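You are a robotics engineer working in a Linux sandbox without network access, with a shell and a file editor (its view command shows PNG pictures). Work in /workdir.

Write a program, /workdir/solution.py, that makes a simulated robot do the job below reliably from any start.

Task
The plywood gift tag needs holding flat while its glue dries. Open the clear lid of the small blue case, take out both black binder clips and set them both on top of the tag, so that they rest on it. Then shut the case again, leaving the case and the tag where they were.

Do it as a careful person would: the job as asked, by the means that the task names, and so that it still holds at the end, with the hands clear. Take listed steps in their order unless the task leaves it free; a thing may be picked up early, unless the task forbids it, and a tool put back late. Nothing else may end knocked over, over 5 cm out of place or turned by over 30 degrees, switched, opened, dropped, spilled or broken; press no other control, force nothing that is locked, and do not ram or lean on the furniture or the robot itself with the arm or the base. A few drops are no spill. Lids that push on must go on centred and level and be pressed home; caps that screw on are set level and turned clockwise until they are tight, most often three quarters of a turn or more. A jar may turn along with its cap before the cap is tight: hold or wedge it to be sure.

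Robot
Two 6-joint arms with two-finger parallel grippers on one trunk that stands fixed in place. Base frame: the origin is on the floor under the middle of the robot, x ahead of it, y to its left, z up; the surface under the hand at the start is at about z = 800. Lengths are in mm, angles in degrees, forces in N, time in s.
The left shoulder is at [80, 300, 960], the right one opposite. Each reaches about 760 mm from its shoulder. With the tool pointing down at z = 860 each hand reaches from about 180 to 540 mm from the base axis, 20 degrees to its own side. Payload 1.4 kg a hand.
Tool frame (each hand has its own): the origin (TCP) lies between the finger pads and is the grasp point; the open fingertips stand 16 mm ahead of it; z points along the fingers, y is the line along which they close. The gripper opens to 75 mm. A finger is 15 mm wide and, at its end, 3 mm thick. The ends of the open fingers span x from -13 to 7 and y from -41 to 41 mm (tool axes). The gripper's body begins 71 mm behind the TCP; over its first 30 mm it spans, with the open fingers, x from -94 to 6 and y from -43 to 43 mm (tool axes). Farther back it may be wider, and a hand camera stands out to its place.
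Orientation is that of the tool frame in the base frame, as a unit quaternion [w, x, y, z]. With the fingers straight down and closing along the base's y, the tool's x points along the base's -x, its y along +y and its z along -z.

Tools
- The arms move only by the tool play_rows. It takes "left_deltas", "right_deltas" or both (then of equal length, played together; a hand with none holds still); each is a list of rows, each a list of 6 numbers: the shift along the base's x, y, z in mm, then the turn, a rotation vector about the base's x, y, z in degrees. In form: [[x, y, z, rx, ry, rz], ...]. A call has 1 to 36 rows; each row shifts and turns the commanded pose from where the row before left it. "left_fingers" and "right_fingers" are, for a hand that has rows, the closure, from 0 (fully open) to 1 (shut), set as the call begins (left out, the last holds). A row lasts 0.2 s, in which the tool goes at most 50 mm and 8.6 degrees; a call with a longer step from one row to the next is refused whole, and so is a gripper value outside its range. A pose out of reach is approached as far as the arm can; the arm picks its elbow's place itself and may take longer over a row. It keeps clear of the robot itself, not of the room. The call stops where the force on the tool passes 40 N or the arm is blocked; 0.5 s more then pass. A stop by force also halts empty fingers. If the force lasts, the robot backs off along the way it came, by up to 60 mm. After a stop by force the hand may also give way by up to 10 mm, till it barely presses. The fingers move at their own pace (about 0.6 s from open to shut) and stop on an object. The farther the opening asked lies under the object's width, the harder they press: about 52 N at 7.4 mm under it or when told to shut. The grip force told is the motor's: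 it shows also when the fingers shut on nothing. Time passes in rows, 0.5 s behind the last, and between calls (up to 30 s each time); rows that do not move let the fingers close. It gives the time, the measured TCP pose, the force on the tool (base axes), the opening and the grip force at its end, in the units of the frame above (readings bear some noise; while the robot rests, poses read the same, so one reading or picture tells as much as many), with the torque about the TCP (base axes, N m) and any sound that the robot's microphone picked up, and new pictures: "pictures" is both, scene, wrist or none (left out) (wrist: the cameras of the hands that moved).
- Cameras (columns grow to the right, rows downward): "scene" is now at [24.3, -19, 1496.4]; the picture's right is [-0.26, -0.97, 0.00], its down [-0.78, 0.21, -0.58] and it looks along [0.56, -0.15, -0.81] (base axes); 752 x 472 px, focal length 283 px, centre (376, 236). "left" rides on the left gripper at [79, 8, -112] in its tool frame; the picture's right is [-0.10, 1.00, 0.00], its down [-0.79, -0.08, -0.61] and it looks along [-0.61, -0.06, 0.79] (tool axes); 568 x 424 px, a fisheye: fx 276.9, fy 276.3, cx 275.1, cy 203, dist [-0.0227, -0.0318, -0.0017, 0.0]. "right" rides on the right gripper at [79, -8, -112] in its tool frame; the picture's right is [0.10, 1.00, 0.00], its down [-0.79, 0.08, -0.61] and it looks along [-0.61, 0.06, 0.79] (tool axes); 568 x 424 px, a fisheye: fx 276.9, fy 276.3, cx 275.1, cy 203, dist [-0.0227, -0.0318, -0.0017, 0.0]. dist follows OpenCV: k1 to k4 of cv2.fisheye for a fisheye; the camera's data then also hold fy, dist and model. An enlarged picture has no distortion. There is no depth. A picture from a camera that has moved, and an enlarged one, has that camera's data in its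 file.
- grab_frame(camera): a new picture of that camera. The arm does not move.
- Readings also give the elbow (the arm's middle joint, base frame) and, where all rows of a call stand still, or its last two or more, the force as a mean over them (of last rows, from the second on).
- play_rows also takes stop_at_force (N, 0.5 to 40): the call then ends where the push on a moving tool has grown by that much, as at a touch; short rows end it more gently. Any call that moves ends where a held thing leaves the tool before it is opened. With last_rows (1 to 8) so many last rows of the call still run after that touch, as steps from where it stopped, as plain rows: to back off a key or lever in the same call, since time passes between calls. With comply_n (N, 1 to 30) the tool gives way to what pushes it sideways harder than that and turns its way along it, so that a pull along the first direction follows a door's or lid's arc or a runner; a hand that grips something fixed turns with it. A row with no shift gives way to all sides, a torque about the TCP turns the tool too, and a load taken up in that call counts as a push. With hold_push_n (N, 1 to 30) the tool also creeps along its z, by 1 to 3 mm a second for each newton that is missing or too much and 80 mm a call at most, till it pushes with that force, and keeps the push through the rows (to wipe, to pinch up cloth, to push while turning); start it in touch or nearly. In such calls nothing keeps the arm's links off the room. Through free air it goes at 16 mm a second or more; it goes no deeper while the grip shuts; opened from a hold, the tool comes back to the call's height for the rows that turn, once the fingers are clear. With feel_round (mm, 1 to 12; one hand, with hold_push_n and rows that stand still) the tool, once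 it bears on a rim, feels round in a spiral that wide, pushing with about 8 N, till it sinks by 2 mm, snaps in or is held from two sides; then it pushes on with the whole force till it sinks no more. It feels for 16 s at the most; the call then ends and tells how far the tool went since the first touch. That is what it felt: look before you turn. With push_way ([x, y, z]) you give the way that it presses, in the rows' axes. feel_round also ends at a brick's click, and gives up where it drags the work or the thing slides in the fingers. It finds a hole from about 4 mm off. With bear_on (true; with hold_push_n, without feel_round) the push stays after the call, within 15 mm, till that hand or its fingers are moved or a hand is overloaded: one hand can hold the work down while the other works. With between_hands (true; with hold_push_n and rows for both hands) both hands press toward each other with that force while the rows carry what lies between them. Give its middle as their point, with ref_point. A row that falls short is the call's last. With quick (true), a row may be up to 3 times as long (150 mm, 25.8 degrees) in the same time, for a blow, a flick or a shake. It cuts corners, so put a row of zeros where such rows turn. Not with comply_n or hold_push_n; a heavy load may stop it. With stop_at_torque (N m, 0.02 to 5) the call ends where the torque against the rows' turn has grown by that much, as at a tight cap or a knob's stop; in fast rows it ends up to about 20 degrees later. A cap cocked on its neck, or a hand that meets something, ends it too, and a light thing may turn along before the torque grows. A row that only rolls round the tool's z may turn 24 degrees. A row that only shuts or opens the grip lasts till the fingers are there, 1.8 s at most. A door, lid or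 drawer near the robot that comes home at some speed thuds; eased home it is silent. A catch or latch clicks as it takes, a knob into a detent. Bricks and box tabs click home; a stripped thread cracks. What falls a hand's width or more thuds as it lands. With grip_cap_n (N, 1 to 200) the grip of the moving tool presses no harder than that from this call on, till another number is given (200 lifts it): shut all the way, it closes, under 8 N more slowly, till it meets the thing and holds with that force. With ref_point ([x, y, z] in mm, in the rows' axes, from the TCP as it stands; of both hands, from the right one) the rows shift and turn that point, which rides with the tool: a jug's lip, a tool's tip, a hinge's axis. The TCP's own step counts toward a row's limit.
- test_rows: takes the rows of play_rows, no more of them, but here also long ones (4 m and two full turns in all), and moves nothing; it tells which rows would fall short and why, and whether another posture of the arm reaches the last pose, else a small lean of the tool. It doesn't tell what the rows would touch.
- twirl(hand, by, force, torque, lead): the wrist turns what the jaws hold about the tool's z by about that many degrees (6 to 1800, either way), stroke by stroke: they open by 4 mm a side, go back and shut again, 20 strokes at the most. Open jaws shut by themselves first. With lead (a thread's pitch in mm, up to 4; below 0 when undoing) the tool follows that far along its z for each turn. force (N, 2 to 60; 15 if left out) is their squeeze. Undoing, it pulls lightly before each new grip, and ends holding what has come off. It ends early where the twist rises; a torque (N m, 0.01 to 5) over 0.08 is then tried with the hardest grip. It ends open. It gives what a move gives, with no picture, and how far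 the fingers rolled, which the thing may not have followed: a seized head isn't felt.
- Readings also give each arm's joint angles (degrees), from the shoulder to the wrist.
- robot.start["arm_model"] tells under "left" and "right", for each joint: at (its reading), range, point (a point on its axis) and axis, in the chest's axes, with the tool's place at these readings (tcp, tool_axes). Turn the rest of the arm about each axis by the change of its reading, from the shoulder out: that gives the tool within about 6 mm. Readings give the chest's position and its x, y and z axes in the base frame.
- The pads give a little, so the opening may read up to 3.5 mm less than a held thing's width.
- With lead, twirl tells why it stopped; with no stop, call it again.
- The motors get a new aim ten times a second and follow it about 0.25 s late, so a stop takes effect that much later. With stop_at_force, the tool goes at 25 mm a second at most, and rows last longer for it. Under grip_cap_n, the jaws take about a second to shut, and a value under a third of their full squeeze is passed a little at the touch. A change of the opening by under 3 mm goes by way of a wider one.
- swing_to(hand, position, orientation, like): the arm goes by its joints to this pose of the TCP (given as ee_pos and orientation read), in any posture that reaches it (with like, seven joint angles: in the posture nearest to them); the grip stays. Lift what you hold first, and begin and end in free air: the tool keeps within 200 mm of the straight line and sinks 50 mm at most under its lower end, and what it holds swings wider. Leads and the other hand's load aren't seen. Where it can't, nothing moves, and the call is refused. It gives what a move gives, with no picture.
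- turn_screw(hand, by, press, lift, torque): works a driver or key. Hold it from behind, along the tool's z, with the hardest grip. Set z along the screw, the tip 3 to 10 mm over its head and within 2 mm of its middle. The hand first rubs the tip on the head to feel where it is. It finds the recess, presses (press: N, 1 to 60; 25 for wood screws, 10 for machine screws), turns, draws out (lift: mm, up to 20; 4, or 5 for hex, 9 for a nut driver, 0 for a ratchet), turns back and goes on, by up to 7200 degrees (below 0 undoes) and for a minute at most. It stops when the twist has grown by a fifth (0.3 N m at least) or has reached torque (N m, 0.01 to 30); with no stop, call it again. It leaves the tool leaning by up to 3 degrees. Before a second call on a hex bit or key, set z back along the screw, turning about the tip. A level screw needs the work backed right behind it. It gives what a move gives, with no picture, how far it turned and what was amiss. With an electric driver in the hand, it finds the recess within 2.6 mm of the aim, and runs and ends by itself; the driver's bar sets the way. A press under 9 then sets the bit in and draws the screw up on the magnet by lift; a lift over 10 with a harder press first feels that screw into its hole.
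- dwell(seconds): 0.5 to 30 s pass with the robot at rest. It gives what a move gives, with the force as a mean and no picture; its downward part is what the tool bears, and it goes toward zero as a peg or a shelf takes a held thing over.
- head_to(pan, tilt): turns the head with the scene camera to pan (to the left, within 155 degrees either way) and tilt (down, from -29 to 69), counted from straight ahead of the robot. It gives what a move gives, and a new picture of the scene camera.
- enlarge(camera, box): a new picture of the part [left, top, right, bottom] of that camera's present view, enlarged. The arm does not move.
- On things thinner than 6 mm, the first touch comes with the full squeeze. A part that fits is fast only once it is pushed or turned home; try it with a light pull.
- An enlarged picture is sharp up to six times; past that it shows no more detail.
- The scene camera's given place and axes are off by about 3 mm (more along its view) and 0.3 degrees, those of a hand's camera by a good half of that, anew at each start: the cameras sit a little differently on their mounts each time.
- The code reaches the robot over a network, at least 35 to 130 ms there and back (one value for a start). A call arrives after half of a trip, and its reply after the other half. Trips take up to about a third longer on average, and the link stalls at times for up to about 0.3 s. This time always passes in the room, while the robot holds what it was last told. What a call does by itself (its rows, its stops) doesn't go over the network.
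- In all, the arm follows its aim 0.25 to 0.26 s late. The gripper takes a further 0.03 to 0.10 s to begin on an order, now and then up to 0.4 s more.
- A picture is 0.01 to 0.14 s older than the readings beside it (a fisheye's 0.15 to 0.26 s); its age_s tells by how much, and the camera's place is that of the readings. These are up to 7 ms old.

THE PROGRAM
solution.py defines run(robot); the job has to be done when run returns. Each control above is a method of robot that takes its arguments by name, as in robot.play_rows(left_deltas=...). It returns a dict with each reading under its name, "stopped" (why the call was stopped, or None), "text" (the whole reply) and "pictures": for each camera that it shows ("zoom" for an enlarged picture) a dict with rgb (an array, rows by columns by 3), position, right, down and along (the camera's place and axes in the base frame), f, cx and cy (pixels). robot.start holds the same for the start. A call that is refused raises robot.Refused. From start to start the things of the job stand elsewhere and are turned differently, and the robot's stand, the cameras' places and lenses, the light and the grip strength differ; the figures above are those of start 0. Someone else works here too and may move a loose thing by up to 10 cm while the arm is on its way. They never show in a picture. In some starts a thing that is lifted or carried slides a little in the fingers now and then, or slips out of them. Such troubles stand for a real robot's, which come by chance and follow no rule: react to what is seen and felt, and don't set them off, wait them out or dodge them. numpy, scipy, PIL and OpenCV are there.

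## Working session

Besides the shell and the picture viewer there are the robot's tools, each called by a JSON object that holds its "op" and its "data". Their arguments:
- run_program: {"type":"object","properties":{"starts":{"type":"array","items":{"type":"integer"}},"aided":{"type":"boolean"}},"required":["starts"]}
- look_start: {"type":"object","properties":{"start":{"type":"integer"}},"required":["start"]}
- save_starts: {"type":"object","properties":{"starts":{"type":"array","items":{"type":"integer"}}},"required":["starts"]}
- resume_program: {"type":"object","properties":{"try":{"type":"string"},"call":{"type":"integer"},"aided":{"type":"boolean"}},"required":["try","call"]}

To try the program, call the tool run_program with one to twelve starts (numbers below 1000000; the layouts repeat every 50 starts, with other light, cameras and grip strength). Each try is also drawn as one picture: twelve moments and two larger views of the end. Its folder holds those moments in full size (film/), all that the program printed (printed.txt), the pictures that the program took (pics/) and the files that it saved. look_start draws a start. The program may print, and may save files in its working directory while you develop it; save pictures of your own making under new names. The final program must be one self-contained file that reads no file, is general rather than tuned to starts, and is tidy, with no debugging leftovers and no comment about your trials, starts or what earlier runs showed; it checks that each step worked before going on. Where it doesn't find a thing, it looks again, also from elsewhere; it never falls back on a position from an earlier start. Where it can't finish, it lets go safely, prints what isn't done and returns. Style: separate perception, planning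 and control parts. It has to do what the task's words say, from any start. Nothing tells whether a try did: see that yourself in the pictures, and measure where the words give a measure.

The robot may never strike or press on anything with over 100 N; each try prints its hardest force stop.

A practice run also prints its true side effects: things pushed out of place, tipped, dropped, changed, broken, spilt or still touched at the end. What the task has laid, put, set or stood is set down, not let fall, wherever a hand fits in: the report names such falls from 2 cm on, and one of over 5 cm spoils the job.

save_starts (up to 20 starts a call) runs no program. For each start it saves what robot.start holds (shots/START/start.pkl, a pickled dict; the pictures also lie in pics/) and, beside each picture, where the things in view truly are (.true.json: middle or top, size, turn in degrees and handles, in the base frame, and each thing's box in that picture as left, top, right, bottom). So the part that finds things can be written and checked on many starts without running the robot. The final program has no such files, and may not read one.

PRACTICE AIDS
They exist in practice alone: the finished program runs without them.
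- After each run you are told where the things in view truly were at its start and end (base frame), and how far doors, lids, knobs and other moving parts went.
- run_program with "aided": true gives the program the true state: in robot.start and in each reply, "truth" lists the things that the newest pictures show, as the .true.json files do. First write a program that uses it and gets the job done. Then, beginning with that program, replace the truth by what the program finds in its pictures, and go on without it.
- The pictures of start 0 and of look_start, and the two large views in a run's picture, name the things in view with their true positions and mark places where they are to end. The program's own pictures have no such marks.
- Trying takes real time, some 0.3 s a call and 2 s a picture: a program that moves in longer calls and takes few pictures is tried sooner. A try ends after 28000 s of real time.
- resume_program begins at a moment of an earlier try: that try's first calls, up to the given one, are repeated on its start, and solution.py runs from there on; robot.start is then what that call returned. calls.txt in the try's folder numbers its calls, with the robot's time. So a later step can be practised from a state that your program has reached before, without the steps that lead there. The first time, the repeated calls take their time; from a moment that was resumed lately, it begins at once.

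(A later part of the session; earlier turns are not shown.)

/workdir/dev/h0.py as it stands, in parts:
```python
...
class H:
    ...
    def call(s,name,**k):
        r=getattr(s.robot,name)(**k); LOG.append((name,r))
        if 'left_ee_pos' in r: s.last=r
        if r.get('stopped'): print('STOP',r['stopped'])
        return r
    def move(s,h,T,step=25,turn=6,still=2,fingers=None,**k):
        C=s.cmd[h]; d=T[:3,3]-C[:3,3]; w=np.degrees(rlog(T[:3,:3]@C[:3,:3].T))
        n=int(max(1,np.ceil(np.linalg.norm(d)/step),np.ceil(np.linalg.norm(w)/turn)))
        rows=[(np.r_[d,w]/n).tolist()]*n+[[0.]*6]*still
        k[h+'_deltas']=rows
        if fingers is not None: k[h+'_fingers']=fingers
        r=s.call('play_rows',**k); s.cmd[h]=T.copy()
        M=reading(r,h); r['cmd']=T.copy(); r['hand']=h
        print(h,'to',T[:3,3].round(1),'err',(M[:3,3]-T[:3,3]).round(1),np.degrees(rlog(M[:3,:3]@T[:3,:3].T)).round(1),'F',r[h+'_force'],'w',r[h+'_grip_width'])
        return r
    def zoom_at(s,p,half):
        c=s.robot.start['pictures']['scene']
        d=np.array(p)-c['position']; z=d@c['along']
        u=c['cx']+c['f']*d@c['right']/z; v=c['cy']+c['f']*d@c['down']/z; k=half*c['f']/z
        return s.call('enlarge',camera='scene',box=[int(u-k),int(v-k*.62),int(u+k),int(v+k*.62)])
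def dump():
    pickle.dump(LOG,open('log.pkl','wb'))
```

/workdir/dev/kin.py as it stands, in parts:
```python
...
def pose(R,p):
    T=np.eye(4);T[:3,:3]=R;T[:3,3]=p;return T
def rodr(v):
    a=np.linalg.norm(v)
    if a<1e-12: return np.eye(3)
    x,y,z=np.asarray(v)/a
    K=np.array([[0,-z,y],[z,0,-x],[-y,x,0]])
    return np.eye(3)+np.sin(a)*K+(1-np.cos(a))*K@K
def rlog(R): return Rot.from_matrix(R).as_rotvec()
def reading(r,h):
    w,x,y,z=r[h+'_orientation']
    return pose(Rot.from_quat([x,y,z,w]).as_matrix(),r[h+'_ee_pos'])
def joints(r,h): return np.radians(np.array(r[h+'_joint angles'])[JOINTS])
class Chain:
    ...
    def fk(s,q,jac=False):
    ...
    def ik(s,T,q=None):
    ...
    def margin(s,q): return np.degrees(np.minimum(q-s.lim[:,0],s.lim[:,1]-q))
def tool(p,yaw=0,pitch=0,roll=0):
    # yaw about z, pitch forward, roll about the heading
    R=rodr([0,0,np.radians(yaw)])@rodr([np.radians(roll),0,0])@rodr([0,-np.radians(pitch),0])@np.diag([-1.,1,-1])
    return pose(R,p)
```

```bash
cd /workdir/dev; ls ../runs/004_start0; cat > vis0.py <<'E'
import cv2
TABLE=800.
class View:
    def __init__(s,pic):
        s.rgb=pic['rgb']; s.f=pic['f']; s.fy=pic.get('fy',pic['f']); s.cx=pic['cx']; s.cy=pic['cy']; s.dist=pic.get('dist') if pic.get('model')=='fisheye' else None
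        s.T=pose(Rot.from_matrix(np.array([pic['right'],pic['down'],pic['along']]).T).as_matrix(),pic['position'])
    def project(s,P,T=None):
        T=s.T if T is None else T
        c=(np.asarray(P,float)-T[:3,3])@T[:3,:3]
        x,y,z=c[...,0],c[...,1],c[...,2]
        if s.dist is None: k=1/np.maximum(z,1e-3)
        else:
            r=np.hypot(x,y)+1e-9; t=np.minimum(np.arctan2(r,z),1.35); t2=t*t; d=s.dist
            k=t*(1+t2*(d[0]+t2*(d[1]+t2*(d[2]+t2*d[3]))))/r
        return np.stack([s.cx+s.f*k*x,s.cy+s.fy*k*y],-1)
def ortho(v,x0,x1,y0,y1,res,z=TABLE,T=None):
    X,Y=np.meshgrid(np.arange(x1,x0,-res),np.arange(y1,y0,-res),indexing='ij')
    uv=v.project(np.stack([X,Y,np.full(X.shape,z)],-1),T).astype(np.float32)
    return cv2.remap(v.rgb,uv[...,0],uv[...,1],cv2.INTER_LINEAR)
E
cat > t2.py <<'E'
exec(open('kin.py').read());exec(open('vis0.py').read())
import pickle
L=pickle.load(open('../runs/004_start1/log.pkl','rb'))
def hp(im):
    g=np.log(im.astype(np.float32).sum(2)+20); return np.clip(128+1500*(cv2.GaussianBlur(g,(0,0),0.8)-cv2.GaussianBlur(g,(0,0),6)),0,255).astype(np.uint8)
ims=[]
for i,k in [(1,'zoom'),(2,'zoom'),(8,'left'),(13,'left')]:
    v=View(L[i][1]['pictures'][k]); print(v.f,v.rgb.shape)
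    o=ortho(v,270,670,-250,300,0.8); ims.append(np.hstack([o[...,::-1],cv2.cvtColor(hp(o),8)]))
cv2.imwrite('../m.png',np.vstack(ims))
E
python3 t2.py
```

```text
calls.txt
film
film.png
log.pkl
pics
printed.txt
solution.py
1373.7 (472, 752, 3)
1329.0 (472, 752, 3)
276.9 (424, 568, 3)
276.9 (424, 568, 3)
```

View /workdir/m.png

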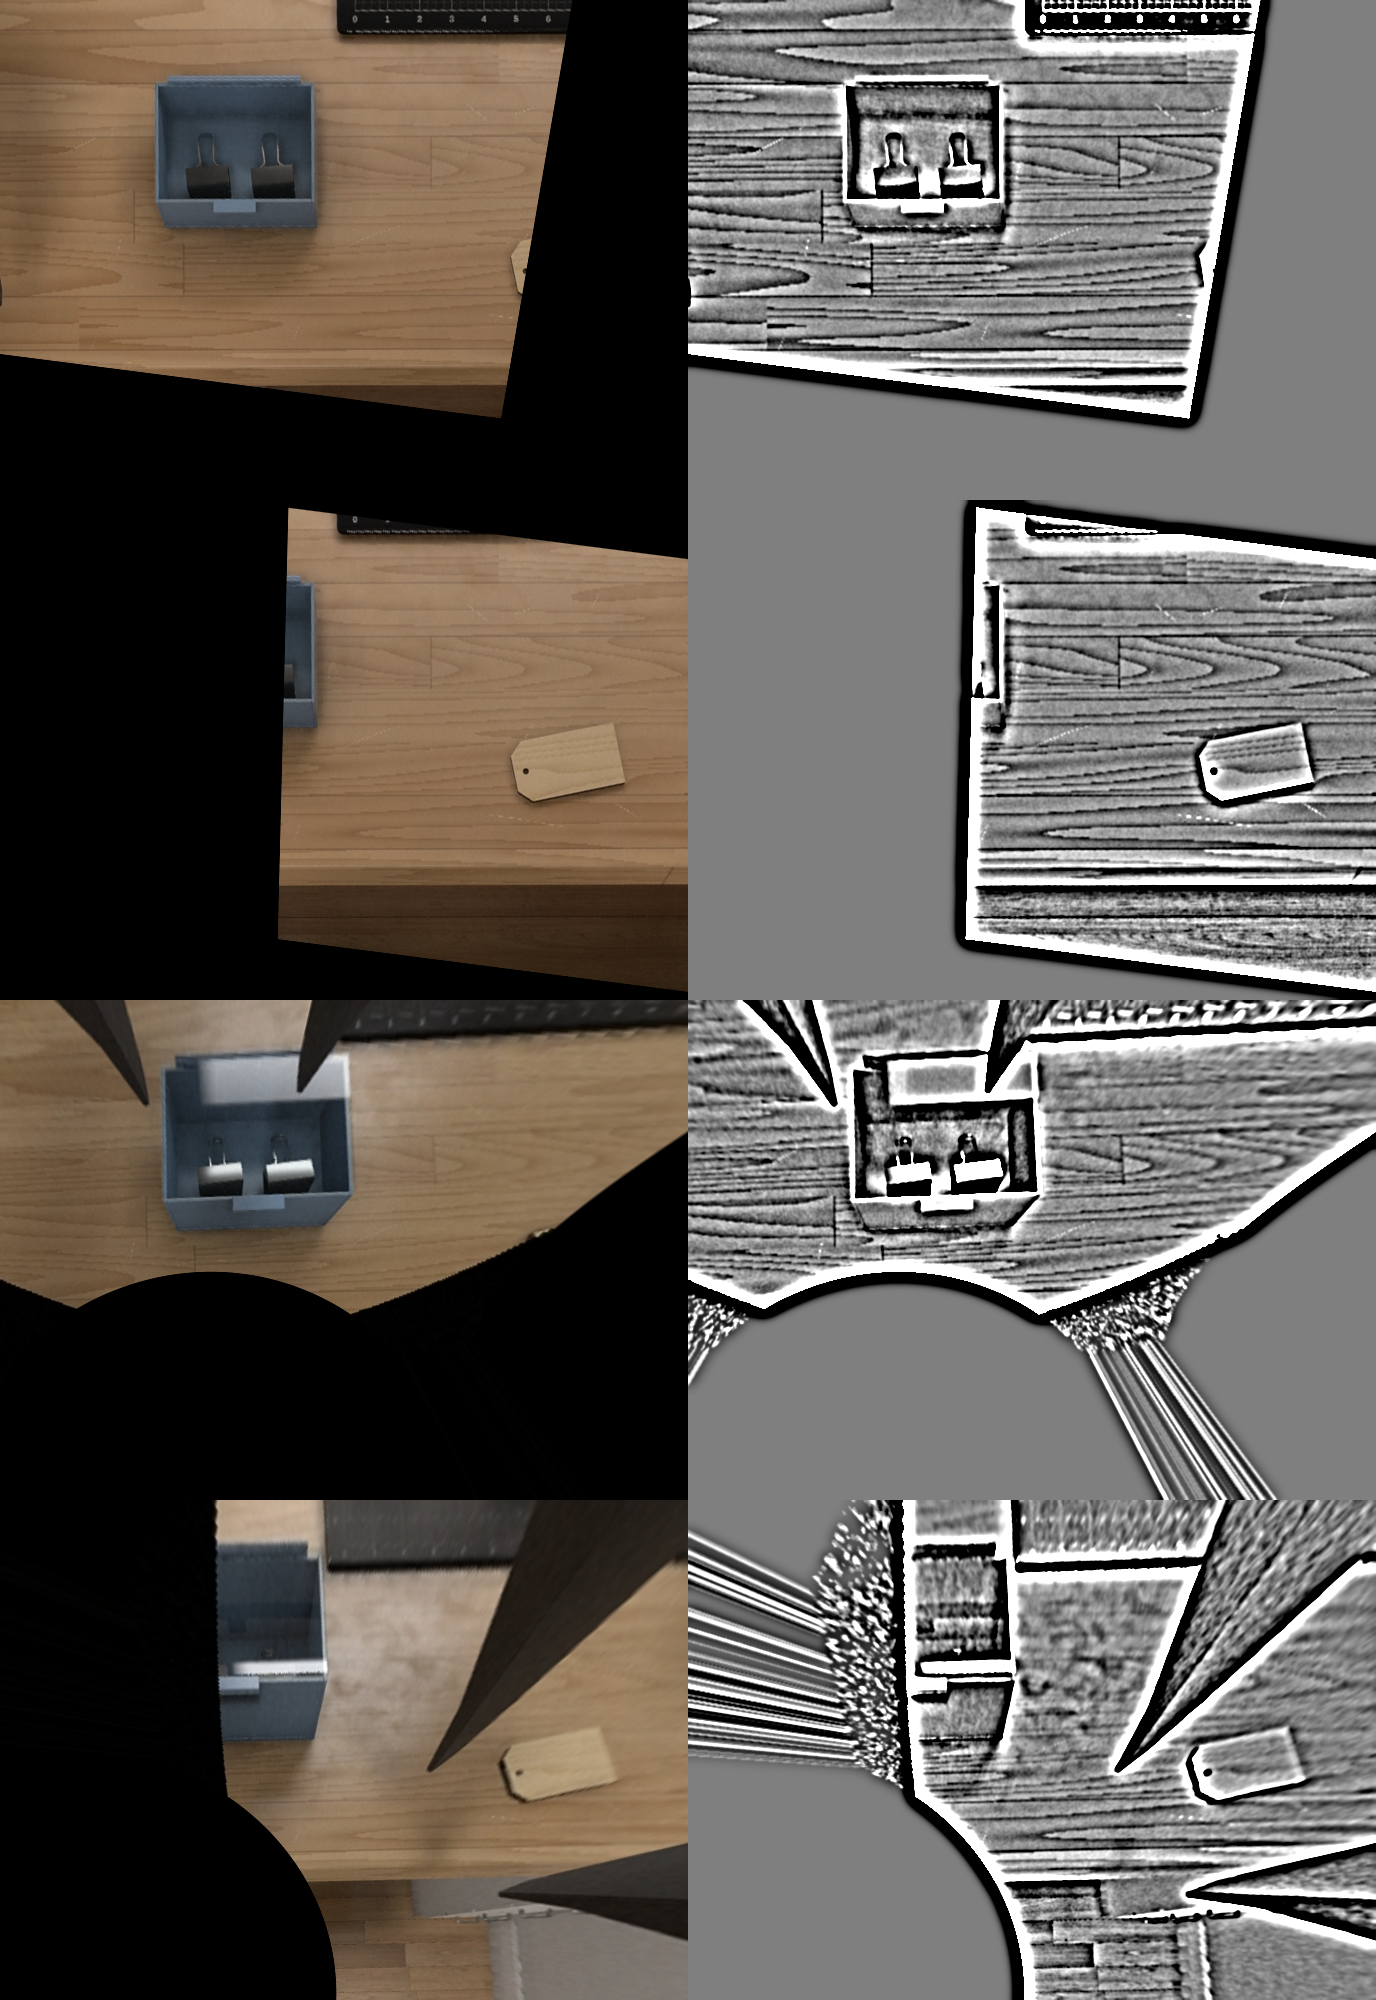

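```bash
cd /workdir/dev; cat > vis1.py <<'E'
def rays(v):
    h,w=v.rgb.shape[:2]
    u,vv=np.meshgrid(np.arange(w,dtype=float),np.arange(h,dtype=float))
    return rays_at(v,np.stack([u,vv],-1))
def rays_at(v,uv):
    x=(uv[...,0]-v.cx)/v.f; y=(uv[...,1]-v.cy)/v.fy
    if v.dist is None:
        d=np.stack([x,y,np.ones_like(x)],-1); return d/np.linalg.norm(d,axis=-1,keepdims=True)
    r=np.hypot(x,y)+1e-9; t=np.linspace(0,1.3,400); d=v.dist
    th=np.interp(r,t*(1+d[0]*t**2+d[1]*t**4+d[2]*t**6+d[3]*t**8),t)
    return np.stack([np.sin(th)*x/r,np.sin(th)*y/r,np.cos(th)],-1)
def woodmask(rgb):
    f=cv2.GaussianBlur(rgb.astype(np.float32),(0,0),1.0)+1
    r,g,b=f[...,0],f[...,1],f[...,2]
    m=(r>1.12*b)&(r>g)&(f.sum(2)>90)
    ref=np.median(f.sum(2)[m])
    m&=f.sum(2)>0.45*ref
    return m
def detail(g,m,lo=0.8,hi=4.):
    m=m.astype(np.float32)
    a=cv2.GaussianBlur(g*m,(0,0),lo)/(cv2.GaussianBlur(m,(0,0),lo)+1e-3)
    b=cv2.GaussianBlur(g*m,(0,0),hi)/(cv2.GaussianBlur(m,(0,0),hi)+1e-3)
    return np.clip(a-b,-0.04,0.04)*m
def loggray(rgb): return np.log(rgb.astype(np.float32).sum(2)+20)
class Map:
    X0,X1,Y0,Y1,RES=230.,730.,-420.,380.,0.5
    def __init__(s,views):
        X,Y=np.meshgrid(np.arange(s.X0,s.X1,s.RES),np.arange(s.Y0,s.Y1,s.RES),indexing='ij')
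        P=np.stack([X,Y,np.full(X.shape,TABLE)],-1)
        acc=np.zeros(X.shape,np.float32);wt=np.zeros(X.shape,np.float32)
        for v in views:
            uv=v.project(P).astype(np.float32)
            m=cv2.erode(woodmask(v.rgb).astype(np.uint8),np.ones((7,7)),borderValue=0)
            g=loggray(v.rgb); g=g-cv2.GaussianBlur(g*m,(0,0),20)/(cv2.GaussianBlur(m.astype(np.float32),(0,0),20)+1e-3)
            w=cv2.remap(np.minimum(cv2.distanceTransform(m,cv2.DIST_L2,3),10),uv[...,0],uv[...,1],cv2.INTER_LINEAR)
            acc+=w*cv2.remap(g,uv[...,0],uv[...,1],cv2.INTER_CUBIC);wt+=w
        s.g=acc/(wt+1e-6); s.ok=(wt>0.5).astype(np.uint8)
    def block(s,pts):
        p=(np.asarray(pts)[:,::-1]-[s.Y0,s.X0])/s.RES
        cv2.fillConvexPoly(s.ok,cv2.convexHull(p.astype(np.int32)),0)
    def render(s,dirs,T):
        d=dirs@T[:3,:3].T.astype(np.float32); t=(TABLE-T[2,3])/np.minimum(d[...,2],-0.05)
        P=(T[:3,3]+d*t[...,None]).astype(np.float32)
        mu=(P[...,1]-s.Y0)/s.RES; mv=(P[...,0]-s.X0)/s.RES
        g=cv2.remap(cv2.resize(s.g,None,fx=1,fy=1),cv2.resize(mu,None,fx=2,fy=2),cv2.resize(mv,None,fx=2,fy=2),cv2.INTER_LINEAR)
        g=cv2.resize(g,mu.shape[::-1],interpolation=cv2.INTER_AREA)
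        ok=(cv2.remap(s.ok,mu,mv,cv2.INTER_NEAREST)>0)&(d[...,2]<-0.22)
        return g,ok,P
def nudge(T,x): # x: shift mm, rotation rad about the camera
    return pose(rodr(x[3:])@T[:3,:3],T[:3,3]+x[:3])
def matches(mp,v,dirs,T,obs,om,search,half,stride):
    g,ok,P=mp.render(dirs,T); ref=detail(g,ok)
    h,w=ref.shape; pad=np.pad(obs,search); out=[]
    gx=cv2.Sobel(ref,cv2.CV_32F,1,0);gy=cv2.Sobel(ref,cv2.CV_32F,0,1)
    for y in range(half,h-half,stride):
        for x in range(half,w-half,stride):
            sl=np.s_[y-half:y+half+1,x-half:x+half+1]
            if not ok[y,x] or ok[sl].mean()<0.7 or om[sl].mean()<0.5: continue
            c=cv2.matchTemplate(pad[y-half:y+half+1+2*search,x-half:x+half+1+2*search],ref[sl],cv2.TM_CCORR_NORMED)
            _,best,_,(i,j)=cv2.minMaxLoc(c)
            if best<0.35 or not(0<i<2*search and 0<j<2*search): continue
            n=c[j-1:j+2,i-1:i+2].astype(float)
            gr=np.array([n[1,2]-n[1,0],n[2,1]-n[0,1]])/2
            xy=(n[2,2]+n[0,0]-n[0,2]-n[2,0])/4
            Hs=-np.array([[n[1,2]+n[1,0]-2*n[1,1],xy],[xy,n[2,1]+n[0,1]-2*n[1,1]]])
            ev,V=np.linalg.eigh(Hs); ev=np.maximum(ev,1e-3)
            d=np.clip(V@(V.T@gr/ev),-1,1)
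            W=(V*np.sqrt(ev*best/(1.02-best))).T
            out.append((P[y,x],np.array([x+i-search,y+j-search])+d,W,best))
    return [np.array(a) for a in zip(*out)] if out else None
def fit(v,T,T0,M,scales,prior):
    P,uv,W,sc=M
    for s in scales:
        base=v.project(P,T)
        J=np.stack([(v.project(P,nudge(T,np.eye(6)[k]*e))-base)/e for k,e in enumerate([.1]*3+[1e-3]*3)],-1)
        r=np.einsum('nij,nj->ni',W,uv-base); J=np.einsum('nij,njk->nik',W,J)
        w=1/(1+(r**2).sum(1)/s**2)**2
        A=np.einsum('n,nik,nil->kl',w,J,J)/s**2; b=np.einsum('n,nik,ni->k',w,J,r)/s**2
        e=np.r_[T0[:3,3]-T[:3,3],rlog(T0[:3,:3]@T[:3,:3].T)]
        T=nudge(T,np.linalg.solve(A+prior,b+prior@e))
    return T,w,A
def locate(mp,v,T0,verbose=False):
    dirs=rays(v).astype(np.float32)
    om=cv2.erode(woodmask(v.rgb).astype(np.uint8),np.ones((5,5)))>0
    obs=detail(loggray(v.rgb),om)
    prior=np.diag(1/np.array([15,15,15,.08,.08,.08])**2)
    T=T0
    for search,half,stride,scales in [(45,28,18,[12,8,6,4,3,2,1.5,1,1]),(10,20,16,[2,1.5,1,.7,.5]),(4,16,14,[1,.7,.5,.4]),(3,16,14,[.5,.4,.3,.3])]:
        M=matches(mp,v,dirs,T,obs,om,search,half,stride)
        if M is None: return None,0,None
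        T,w,A=fit(v,T,T0,M,scales,prior)
        if verbose: print('   ',len(w),w.sum().round(1),M[3].mean().round(2))
    return T,w.sum(),A
E
cat > t3.py <<'E'
for f in ('kin','vis0','vis1'): exec(open(f+'.py').read())
import pickle,time,sys
np.set_printoptions(precision=1,suppress=True,linewidth=200)
for st in (0,1,7):
    L=pickle.load(open(f'../runs/004_start{st}/log.pkl','rb'))
    mp=Map([View(L[i][1]['pictures']['zoom']) for i in (1,2,3,4)])
    tr={t['name']:t for t in L[0][1]['truth']}
    c=tr['clip case']['centre']; mp.ok[:int((c[0]-135-mp.X0)/mp.RES)]=0
    for n,r in L[6:]:
        h=r['hand']; v=View(r['pictures'][h]); t=time.time()
        T,n,A=locate(mp,v,v.T)
        if T is None: print('fail');continue
        Tr=reading(r,h); Tt=T@np.linalg.inv(v.T)@Tr
        print(st,h[0],Tr[:3,3].round(),'n %3.0f'%n,'dp',Tt[:3,3]-Tr[:3,3],'dr',np.degrees(rlog(Tt[:3,:3]@Tr[:3,:3].T)),'tool',np.degrees(rlog(Tr[:3,:3].T@Tt[:3,:3])),'%.1fs'%(time.time()-t))
E
python3 t3.py
```

```text
0 l [396. 201. 899.] n 171 dp [-0.5  5.  -0.6] dr [2.2 1.  1.3] tool [-2.6  1.  -0.3] 0.3s
0 l [426. 101. 902.] n 150 dp [ 1.4  5.9 -0.2] dr [2.5 0.5 1.3] tool [-2.8  0.5 -0.1] 0.3s
0 l [426. 123. 869.] n 181 dp [ 0.6  3.7 -0.4] dr [2.5 0.6 1. ] tool [-2.7  0.4  0.2] 0.3s
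0 l [426.  75. 866.] n 201 dp [ 1.9  5.5 -0.4] dr [2.6 0.3 1.2] tool [-2.8  0.1  0.1] 0.3s
0 l [357. 100. 868.] n 215 dp [ 2.9  6.5 -1.3] dr [2.4 0.1 1.4] tool [-2.8  0.1  0.2] 0.3s
0 l [492.  99. 933.] n  85 dp [ 0.1  2.6 -2.4] dr [2.  0.7 1.5] tool [-2.5  0.7  0.3] 0.2s
0 l [382. -17. 883.] n 198 dp [ 4.4  7.1 -1.3] dr [ 2.8 -0.2  1.5] tool [-2.9  1.2 -0.3] 0.3s
0 l [382. -21. 857.] n 166 dp [ 3.8  5.2 -1.9] dr [ 2.9 -0.2  1.4] tool [-2.   2.5 -0.5] 0.3s
0 l [381. -19. 853.] n 298 dp [ 4.4  6.2 -0.4] dr [ 2.8 -0.4  1.1] tool [-3.  -0.4  0.2] 0.5s
0 l [400. 301. 901.] n 140 dp [-0.3  1.7  2.9] dr [2.3 1.5 0.3] tool [-2.3  1.5 -0.3] 0.3s
0 r [ 443. -176.  896.] n 176 dp [ 3.1 -4.1 -2.1] dr [0.1 0.4 1.7] tool [-0.9  0.4 -1.5] 0.4s
0 r [ 445. -175.  854.] n 196 dp [ 3.3 -4.1 -2. ] dr [0.1 0.3 1.8] tool [-0.9  0.3 -1.5] 0.4s
0 r [ 442. -176.  851.] n 150 dp [ 2.5 -1.5 -1.8] dr [ 0.3 -0.2  1.9] tool [-0.8 -0.4 -1.7] 0.4s
0 r [ 443. -177.  851.] n 228 dp [ 2.5 -5.2 -2.6] dr [0.3 0.7 1.6] tool [-0.6  0.8 -1.5] 0.5s
0 r [380. -22. 880.] n 200 dp [ 2.9 -3.9 -3.8] dr [-0.5  0.3  1.7] tool [-0.5  0.5 -1.6] 0.4s
0 r [380. -18. 854.] n 202 dp [ 1.2 -1.7 -3.8] dr [-0.3  0.   1.9] tool [-0.7  0.2 -1.8] 0.3s
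0 r [380. -21. 852.] n 288 dp [ 3.2 -5.5 -4.4] dr [-0.5  0.8  1.6] tool [-0.2  0.8 -1.6] 0.5s
1 l [493. 199. 902.] n 174 dp [-3.7  9.1  6.7] dr [ 0.9 -1.8 -1.1] tool [-0.4 -1.8  1.4] 0.3s
1 l [524. 100. 903.] n 152 dp [-3.1  6.7  5.5] dr [ 0.8 -1.8 -1.2] tool [-0.2 -1.7  1.4] 0.3s
1 l [525. 123. 866.] n 197 dp [-3.5  5.7  5.3] dr [ 0.8 -1.7 -1.4] tool [-0.1 -1.7  1.6] 0.3s
1 l [525.  74. 870.] n 179 dp [-3.2  5.6  4.5] dr [ 0.8 -1.7 -1.3] tool [-0.  -1.7  1.4] 0.3s
1 l [456.  99. 865.] n 185 dp [-4.7  6.4  5.4] dr [ 0.9 -1.7 -0.9] tool [-0.2 -1.7  1.3] 0.3s
1 l [593.  98. 934.] n  83 dp [-4.9  5.1  7.6] dr [ 1.2 -1.6 -1. ] tool [-0.1 -1.6  1.6] 0.2s
1 l [384. -19. 879.] n 115 dp [-3.8  2.9  2.8] dr [ 0.5 -2.2 -1.1] tool [-0.9 -1.7  1.6] 0.3s
1 l [380. -22. 856.] n 103 dp [-4.   1.2  2.8] dr [ 0.2 -2.5 -1.1] tool [-1.6 -1.1  1.9] 0.2s
1 l [381. -20. 854.] n  79 dp [-4.   4.5  2. ] dr [ 0.5 -1.7 -1.2] tool [ 0.  -1.7  1.3] 0.2s
1 l [399. 302. 903.] n  86 dp [-3.1 11.   4.1] dr [ 0.5 -1.9 -1.5] tool [-0.5 -2.   1.5] 0.2s
1 r [ 457. -158.  897.] n 173 dp [-5.   3.8  4.3] dr [ 1.6 -0.8 -3.7] tool [ 0.2 -1.1  4. ] 0.4s
1 r [ 462. -156.  855.] n 176 dp [-4.6  3.6  4.1] dr [ 1.7 -0.8 -3.6] tool [ 0.2 -1.1  4. ] 0.4s
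1 r [ 459. -155.  851.] n 143 dp [-6.5  2.8  3.6] dr [ 1.   0.1 -3.5] tool [ 0.8 -0.6  3.5] 0.4s
1 r [ 460. -156.  852.] n 181 dp [-1.6  4.6  3.9] dr [ 1.5 -2.1 -3.6] tool [-0.6 -1.1  4.2] 0.4s
1 r [380. -24. 873.] n  89 dp [-7.4  4.6  1.8] dr [ 1.2 -0.4 -3.8] tool [ 0.8 -0.9  3.8] 0.2s
1 r [380. -18. 854.] n  11 dp [ 2.8 10.8  4.7] dr [-0.4  2.3 -1.8] tool [-0.8  1.5  2.4] 0.2s
1 r [380. -21. 852.] n  57 dp [-3.8  7.2  0.5] dr [ 1.5 -1.4 -3.8] tool [ 0.2 -1.4  4. ] 0.2s
7 l [445. 151. 896.] n 190 dp [ 3.1 10.3 -3.6] dr [-1.6  3.6  0.1] tool [ 1.4  3.6 -0.8] 0.3s
7 l [475.  51. 904.] n 154 dp [ 4.1 13.5 -5.1] dr [-0.8  3.9  0.1] tool [ 0.7  3.9 -0.5] 0.3s
7 l [474.  73. 864.] n 174 dp [ 2.8 10.8 -4.8] dr [-1.   3.9 -0. ] tool [ 0.6  4.  -0.2] 0.4s
7 l [474.  26. 870.] n 188 dp [ 4.6 14.1 -5. ] dr [-0.6  3.9  0.2] tool [ 0.2  4.  -0.3] 0.3s
7 l [405.  51. 866.] n 225 dp [ 5.  13.7 -7.2] dr [-0.2  3.9 -0.2] tool [0.2 3.9 0.1] 0.3s
7 l [543.  49. 934.] n  74 dp [  5.    9.8 -10.6] dr [-0.1  3.2 -0.9] tool [0.7 3.2 0.6] 0.2s
7 l [382. -20. 878.] n 185 dp [ 6.1 14.7 -6. ] dr [0.4 3.8 0.2] tool [ 1.4  3.5 -0.8] 0.3s
7 l [380. -22. 857.] n 135 dp [ 4.  12.  -4.6] dr [ 0.2  3.9 -0.1] tool [ 3.   2.1 -1.3] 0.3s
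7 l [381. -19. 854.] n 214 dp [ 6.2 16.1 -5.9] dr [0.4 4.  0.4] tool [-0.5  4.  -0.2] 0.3s
7 l [399. 299. 901.] n  93 dp [5.3 2.8 1.9] dr [-3.3  2.3  1.2] tool [ 3.3  2.3 -1.2] 0.2s
7 r [ 510. -111.  903.] n 115 dp [-4.4  4.9  6.9] dr [-0.7 -3.5  2.4] tool [ 0.2 -3.3 -2.7] 0.3s
7 r [ 512. -110.  857.] n 176 dp [-4.2  5.5  7. ] dr [-0.7 -3.5  2.4] tool [ 0.2 -3.3 -2.8] 0.3s
7 r [ 511. -110.  853.] n 164 dp [-1.3  4.8  6.7] dr [-0.5 -4.4  2.5] tool [ 2.2 -2.5 -3.8] 0.4s
7 r [ 511. -112.  854.] n 172 dp [-5.4  8.1  6.2] dr [-0.5 -2.5  2.5] tool [-1.8 -2.4 -1.9] 0.3s
7 r [382. -20. 876.] n 151 dp [-3.1  7.5  6.6] dr [ 0.1 -3.6  2.3] tool [ 0.6 -3.2 -2.8] 0.3s
7 r [380. -18. 855.] n 108 dp [-1.5  7.7  6.9] dr [ 0.7 -4.2  2.6] tool [ 1.9 -2.7 -3.7] 0.3s
7 r [380. -20. 852.] n 161 dp [-5.3  9.4  6.1] dr [ 0.1 -2.9  2.4] tool [-1.1 -2.9 -2.2] 0.3s
```

```bash
cd /workdir/dev; cat > t4.py <<'E'
for f in ('kin','vis0','vis1'): exec(open(f+'.py').read())
import pickle,time,sys
from scipy.optimize import least_squares
np.set_printoptions(precision=1,suppress=True,linewidth=200)
for st in (0,1,7):
    L=pickle.load(open(f'../runs/004_start{st}/log.pkl','rb'))
    mp=Map([View(L[i][1]['pictures']['zoom']) for i in (1,2,3,4)])
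    tr={t['name']:t for t in L[0][1]['truth']}
    c=tr['clip case']['centre']; mp.ok[:int((c[0]-135-mp.X0)/mp.RES)]=0
    D={'left':[],'right':[]}
    for n,r in L[6:]:
        h=r['hand']; v=View(r['pictures'][h])
        T,n,A=locate(mp,v,v.T)
        if n<50: continue
        Tr=reading(r,h); Tt=T@np.linalg.inv(v.T)@Tr
        D[h].append((joints(r,h),Tr,Tt))
    for h in D:
        C=Chain(L[0][1],h)
        def res(x):
            out=[]
            for q,Tr,Tt in D[h]:
                P=C.fk(q+np.radians(x[:6]))@np.linalg.inv(C.fk(q))@Tr
                out.append(np.r_[P[:3,3]+x[6:9]-Tt[:3,3],np.degrees(rlog(P[:3,:3]@Tt[:3,:3].T))*3])
            return np.r_[np.ravel(out),x[:6]/5,x[6:9]/8]
        s=least_squares(res,np.zeros(9),loss='soft_l1')
        print(st,h,s.x); print(s.fun[:-9].reshape(-1,6).T[:3]); print(s.fun[:-9].reshape(-1,6).T[3:].std(1)/3)
E
python3 t4.py; cd ..; python3 - <<'E'
import cv2,numpy as np
a=cv2.imread('runs/004_start7/pics/003_zoom.png');b=cv2.imread('runs/004_start7/pics/004_zoom.png')
a=(255*(a/255.)**0.6).astype(np.uint8)
cv2.imwrite('m.png',cv2.resize(a[40:430,130:620],None,fx=2.6,fy=2.6,interpolation=cv2.INTER_CUBIC))
E
```

```text
0 left [ 0.3 -0.2  0.3  1.7  2.4  0.7  6.8 -2.9  0.8]
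[[ 0.4  0.2  0.6  0.1  0.   1.3 -0.7 -0.5 -0.1 -1.6]
 [-0.8 -0.7  1.3 -0.  -0.3  1.9 -1.   0.9  0.  -0. ]
 [-0.5 -0.5 -0.2  0.1  0.5  0.2  0.3  0.2  0.6 -0.9]]
[0.1 0.1 0.1]
0 right [-0.1  0.8  0.1 -0.6 -0.8 -1.7  2.7 -4.5  2.5]
[[ 0.2 -0.5  1.  -0.7 -0.   1.8 -1.4]
 [ 0.2  0.  -2.1  1.4  0.1 -2.   1.2]
 [-0.7 -0.7 -0.6 -0.5  0.8  1.   1.1]]
[0.2 0.1 0.1]
1 left [  0.1   0.3  -0.4  -1.4   1.   -1.6 -11.    6.6   3.3]
[[ 0.5 -0.6 -0.1 -0.7  0.9  0.1  0.   0.8 -0.5 -0.1]
 [-1.4 -0.4  0.9  0.3 -0.8  1.5  0.6  2.  -1.1 -1.1]
 [-1.7 -0.8 -0.6  0.1  0.6 -0.6  2.1  2.   2.6 -1.9]]
[0.3 0.2 0.2]
1 right [ 0.3 -0.3 -0.7 -0.   0.7  4.1 -8.2 -0.9 -2.2]
[[ 0.1  0.3  0.4 -0.7  0.8 -1.1]
 [ 0.2  0.6  0.2 -0.7  0.5 -1.4]
 [-0.7 -0.6 -0.5 -0.3  1.7  3.1]]
[0.3 0.1 0.1]
7 left [-0.8  0.1  0.2  2.6 -2.8  0.3 15.4  7.6 -0.5]
[[-0.1  0.2  1.  -0.1 -0.1  1.7 -0.9  0.8 -0.9 -2. ]
 [-0.8 -1.1  1.2 -1.  -0.5  2.2 -0.   2.6 -1.1  0.8]
 [-1.2 -0.2 -0.2 -0.2  0.1  0.7  1.   0.1  1.  -1.3]]
[0.2 0.2 0.1]
7 right [ -0.1  -0.9   0.6  -2.9   0.8  -3.2 -14.3   6.1  -0.5]
[[ 0.7  0.7 -0.4  0.5 -0.8 -1.3  0.3]
 [-0.  -0.5  0.8 -2.4  0.8  1.4 -1. ]
 [ 0.3  0.3  0.3  0.3 -0.4 -0.6 -0.2]]
[0.1 0.  0.1]
```

View /workdir/m.png

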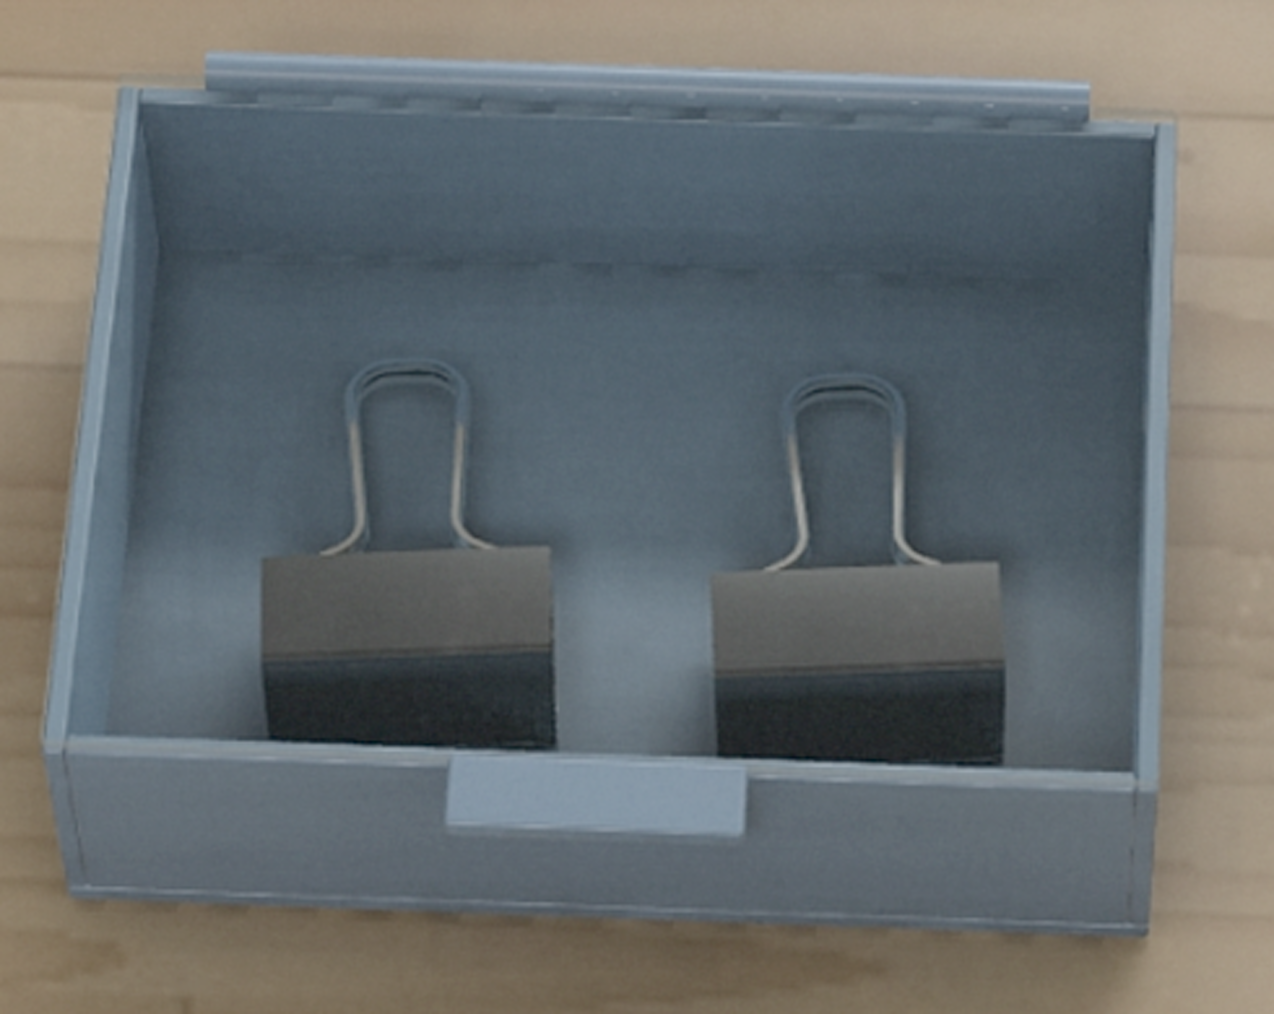

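```bash
cd /workdir/dev; cat > t5.py <<'E'
exec(open('kin.py').read());exec(open('vis0.py').read())
import pickle,glob
np.set_printoptions(precision=1,suppress=True,linewidth=200)
d=pickle.load(open('../shots/7/start.pkl','rb')); C=Chain(d,'left'); cam=d['pictures']['scene']['position']
p=np.array([450,20,1000.]); u=(cam-p)/np.linalg.norm(cam-p)
e1=np.cross(u,[0,1,0]);e1/=np.linalg.norm(e1);e2=np.cross(u,e1)
for name,ax in (('y',1),('x',0)):
  for sg in (1,-1):
    for a in range(0,360,30):
        z=np.cos(np.radians(a))*e1+np.sin(np.radians(a))*e2
        R=np.array([np.cross(sg*u,z),sg*u,z]).T if ax==1 else np.array([sg*u,np.cross(z,sg*u),z]).T
        q=C.ik(pose(R,p))
        if q is not None and C.margin(q).min()>5: print(name,sg,a,np.degrees(q),C.margin(q).min().round())
for s in range(0,35,3):
    d=pickle.load(open(f'../shots/{s}/start.pkl','rb'))
    v=View(d['pictures']['left']); X=np.linalg.inv(reading(d,'left'))@v.T
    print(s,X[:3,3],np.degrees(rlog(X[:3,:3])),v.f,v.cx,v.cy,v.rgb.shape,'scene',d['pictures']['scene']['f'],d['pictures']['scene']['position'])
E
python3 t5.py
```

```text
y -1 90 [ 15.1  31.3 108.3 -45.5  16.2  44.6] 14.0
x -1 90 [ 17.8  20.5 124.5 -51.4  18.9 -44.9] 17.0
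0 [  79.     7.6 -112.3] [-28.6 -31.3  91.9] 276.9 275.1 203.0 (424, 568, 3) scene 283.1 [  24.3  -19.  1496.4]
3 [  78.8    7.4 -112. ] [-28.5 -31.2  91.7] 276.9 275.1 203.0 (424, 568, 3) scene 375.7 [  28.2   24.8 1504. ]
6 [  79.     7.4 -111.8] [-28.5 -31.3  91.9] 276.9 275.1 203.0 (424, 568, 3) scene 294.5 [  18.5  -16.4 1489.5]
9 [  78.9    7.8 -112.2] [-28.4 -31.4  91.9] 276.9 275.1 203.0 (424, 568, 3) scene 380.1 [  33.6   -3.5 1506.3]
12 [  78.8    8.  -112.1] [-28.5 -31.2  91.8] 276.9 275.1 203.0 (424, 568, 3) scene 372.4 [  21.6  -24.5 1495.4]
15 [  79.2    7.7 -111.8] [-28.5 -31.3  91.8] 276.9 275.1 203.0 (424, 568, 3) scene 296.1 [  16.    15.7 1486.9]
18 [  78.9    7.8 -111.6] [-28.4 -31.4  91.9] 276.9 275.1 203.0 (424, 568, 3) scene 309.8 [  25.   -22.  1498.4]
21 [  78.6    7.9 -112.1] [-28.6 -31.3  91.8] 276.9 275.1 203.0 (424, 568, 3) scene 363.9 [  30.3   33.1 1512.4]
24 [  79.2    7.7 -112.1] [-28.5 -31.4  91.6] 276.9 275.1 203.0 (424, 568, 3) scene 287.9 [   9.5  -27.6 1485.1]
27 [  78.8    7.8 -112.1] [-28.5 -31.2  91.8] 276.9 275.1 203.0 (424, 568, 3) scene 373.3 [  20.7    0.5 1489.6]
30 [  79.     8.1 -112.1] [-28.3 -31.3  91.7] 276.9 275.1 203.0 (424, 568, 3) scene 368.4 [  32.3   15.4 1506.4]
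33 [  78.6    7.7 -112. ] [-28.5 -31.4  91.8] 276.9 275.1 203.0 (424, 568, 3) scene 321.1 [  31.4   13.9 1504.6]
```

```bash
cd /workdir/dev; sed -i "s/^        print(h,'to'/        say(h,'to'/" h0.py; cat >> h0.py <<'E'
def say(*a):
    with open('say.txt','a') as f: print(*a,file=f)
E
cat > e2.py <<'E'
def run(robot):
    a=H(robot)
    cam=robot.start['pictures']['scene']['position']
    p=np.array([450,20,1000.]); u=(cam-p)/np.linalg.norm(cam-p)
    e1=np.cross(u,[0,1,0]);e1/=np.linalg.norm(e1);z=np.cross(u,e1)
    a.move('left',tool((450,100,1000),-20,30))
    Ry=np.array([np.cross(-u,z),-u,z]).T; Rx=np.array([-u,np.cross(z,-u),z]).T
    for R,f in ((Rx,0.45),(Ry,1)):
        a.move('left',pose(R,p),fingers=f); a.call('dwell',seconds=1)
        a.zoom_at(p-40*z,130)
    a.move('left',pose(Rx,p));a.call('dwell',seconds=1)
    a.zoom_at(p-40*z,130)
    a.move('left',tool((420,-50,900),-20,20),fingers=0,pictures='wrist')
    for box in ([0,0,568,424],[60,0,500,300],[130,20,420,250]):
        r=a.call('enlarge',camera='left',box=box); v=r['pictures']['zoom']; say(r['text'],v['rgb'].shape,v['f'],v['cx'],v['cy'],v['along'])
    dump()
E
cat kin.py h0.py e2.py > ../solution.py
```

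```text
(no output)
```

{"op": "run_program", "data": {"starts": [7]}}

```text
start 7: the program ran to its end; ended at 26 s after 14 calls; force stops 0; side effects: none; picture: runs/005_start7/film.png
truly, at the start (base frame, mm): clip case lid middle [484.0, 50.0, 831.0], turned to -0.0 degrees (shut 0.0, open 120.0); binder clip middle [485.0, 75.0, 811.0], turned -85.0 degrees; plywood gift tag middle [511.0, -111.0, 801.0], turned -37.0 degrees; binder clip middle [485.0, 25.0, 811.0], turned -85.0 degrees; clip case middle [485.0, 50.0, 815.0], turned -90.0 degrees; stamps drawer middle [548.0, 315.0, 618.0], slid to 0.0 (shut 0.0, open 340.0); embosser crank middle [707.0, 275.0, 870.0], turned to 0.0 degrees (shut 0.0, open 360.0); grey ink pad lid middle [629.0, -522.0, 820.0], turned 2.0 degrees; grey ink pad middle [629.0, -522.0, 814.0], turned 2.0 degrees; masking tape strip middle [742.0, -374.0, 813.0], turned -90.0 degrees; card panel middle [767.0, -266.0, 810.0], its own corners [[696.0, -213.0, 810.0], [698.0, -322.0, 810.0], [839.0, -319.0, 810.0], [837.0, -210.0, 810.0]], 100% lying open; inks drawer middle [548.0, 315.0, 514.0], slid to 0.0 (shut 0.0, open 340.0); stamping press middle [798.0, -290.0, 812.0], turned -90.0 degrees; scrap paper sheet middle [798.0, -288.0, 809.0], its own corners [[689.0, -206.0, 809.0], [690.0, -371.0, 809.0], [907.0, -370.0, 809.0], [906.0, -204.0, 809.0]], 100% lying open; lilac ink pad middle [759.0, -104.0, 814.0], turned -105.0 degrees; glass craft mat middle [808.0, -344.0, 802.0], turned -90.0 degrees
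truly, at the end (base frame, mm): clip case lid middle [484.0, 50.0, 831.0], turned to -0.0 degrees (shut 0.0, open 120.0); binder clip middle [485.0, 75.0, 811.0], turned -85.0 degrees; plywood gift tag middle [511.0, -111.0, 801.0], turned -37.0 degrees; binder clip middle [485.0, 25.0, 811.0], turned -85.0 degrees; clip case middle [485.0, 50.0, 815.0], turned -90.0 degrees; grey ink pad lid middle [629.0, -522.0, 820.0], turned 2.0 degrees; grey ink pad middle [629.0, -522.0, 814.0], turned 2.0 degrees; lilac ink pad middle [759.0, -104.0, 814.0], turned -105.0 degrees; masking tape strip middle [742.0, -374.0, 813.0], turned -90.0 degrees; card panel middle [767.0, -266.0, 810.0], its own corners [[696.0, -213.0, 810.0], [698.0, -322.0, 810.0], [839.0, -319.0, 810.0], [837.0, -210.0, 810.0]], 100% lying open; stamping press middle [798.0, -290.0, 812.0], turned -90.0 degrees; scrap paper sheet middle [798.0, -288.0, 809.0], its own corners [[689.0, -206.0, 809.0], [690.0, -371.0, 809.0], [907.0, -370.0, 809.0], [906.0, -204.0, 809.0]], 100% lying open; embosser crank middle [707.0, 275.0, 870.0], turned to 0.0 degrees (shut 0.0, open 360.0); glass craft mat middle [808.0, -344.0, 802.0], turned -90.0 degrees; background stamp middle [770.0, -513.0, 817.0], turned -89.0 degrees
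truly, parts that move: clip case lid turns from 0 (shut) to 120 (open) degrees: -0 at the start, -0 to -0 on the way, -0 at the end; stamps drawer slides from 0 (shut) to 340 (open) mm: 0 at the start, 0 to 0 on the way, 0 at the end; embosser crank turns from 0 (shut) to 360 (open) degrees: 0 at the start, 0 to 0 on the way, 0 at the end; inks drawer slides from 0 (shut) to 340 (open) mm: 0 at the start, 0 to 0 on the way, 0 at the end; embossing folder leaf turns from 0 (shut) to 112 (open) degrees: -0 at the start, -0 to -0 on the way, -0 at the end; embosser platform slides from 0 (shut) to 252 (open) mm: 0 at the start, 0 to 0 on the way, 0 at the end
```

```bash
cd /workdir/dev; tail -3 ../runs/005_start7/say.txt; cat > t6.py <<'E'
exec(open('kin.py').read());exec(open('vis0.py').read())
import pickle
L=pickle.load(open('../runs/005_start7/log.pkl','rb'))
ims=[]
for i,(n,r) in enumerate(L):
    if n=='enlarge' and i<11:
        v=View(r['pictures']['zoom']); im=(255*(v.rgb[...,::-1]/255.)**0.55).astype(np.uint8).copy()
        T=reading(L[i-1][1],'left'); k=v.f/((T[:3,3]-v.T[:3,3])@v.T[:3,2])
        for z in range(-80,21,10):
            u=v.project(T[:3,:3]@[0,0,z]+T[:3,3]); cv2.circle(im,tuple(int(a) for a in u),2,(0,0,255) if z else (0,255,0),-1)
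        cv2.putText(im,'%.2f px/mm'%k,(5,20),0,.6,(0,255,255),1)
        ims.append(im)
ims.append(cv2.resize(L[-2][1]['pictures']['zoom']['rgb'][...,::-1],(752,472)))
cv2.imwrite('../m.png',np.vstack([np.hstack(ims[:2]),np.hstack(ims[2:])]))
E
python3 t6.py
```

```text
0.48 times; it has an f, cx and cy of its own (568, 568, 3) 132.4 283.8 283.8 [ 0.7699 -0.3511 -0.5328]
0.48 times; it has an f, cx and cy of its own (568, 568, 3) 132.4 283.8 283.8 [ 0.7699 -0.3511 -0.5328]
1.38 times; it has an f, cx and cy of its own (568, 568, 3) 381.1 284.1 426.9 [ 0.7699 -0.3511 -0.5328]
```

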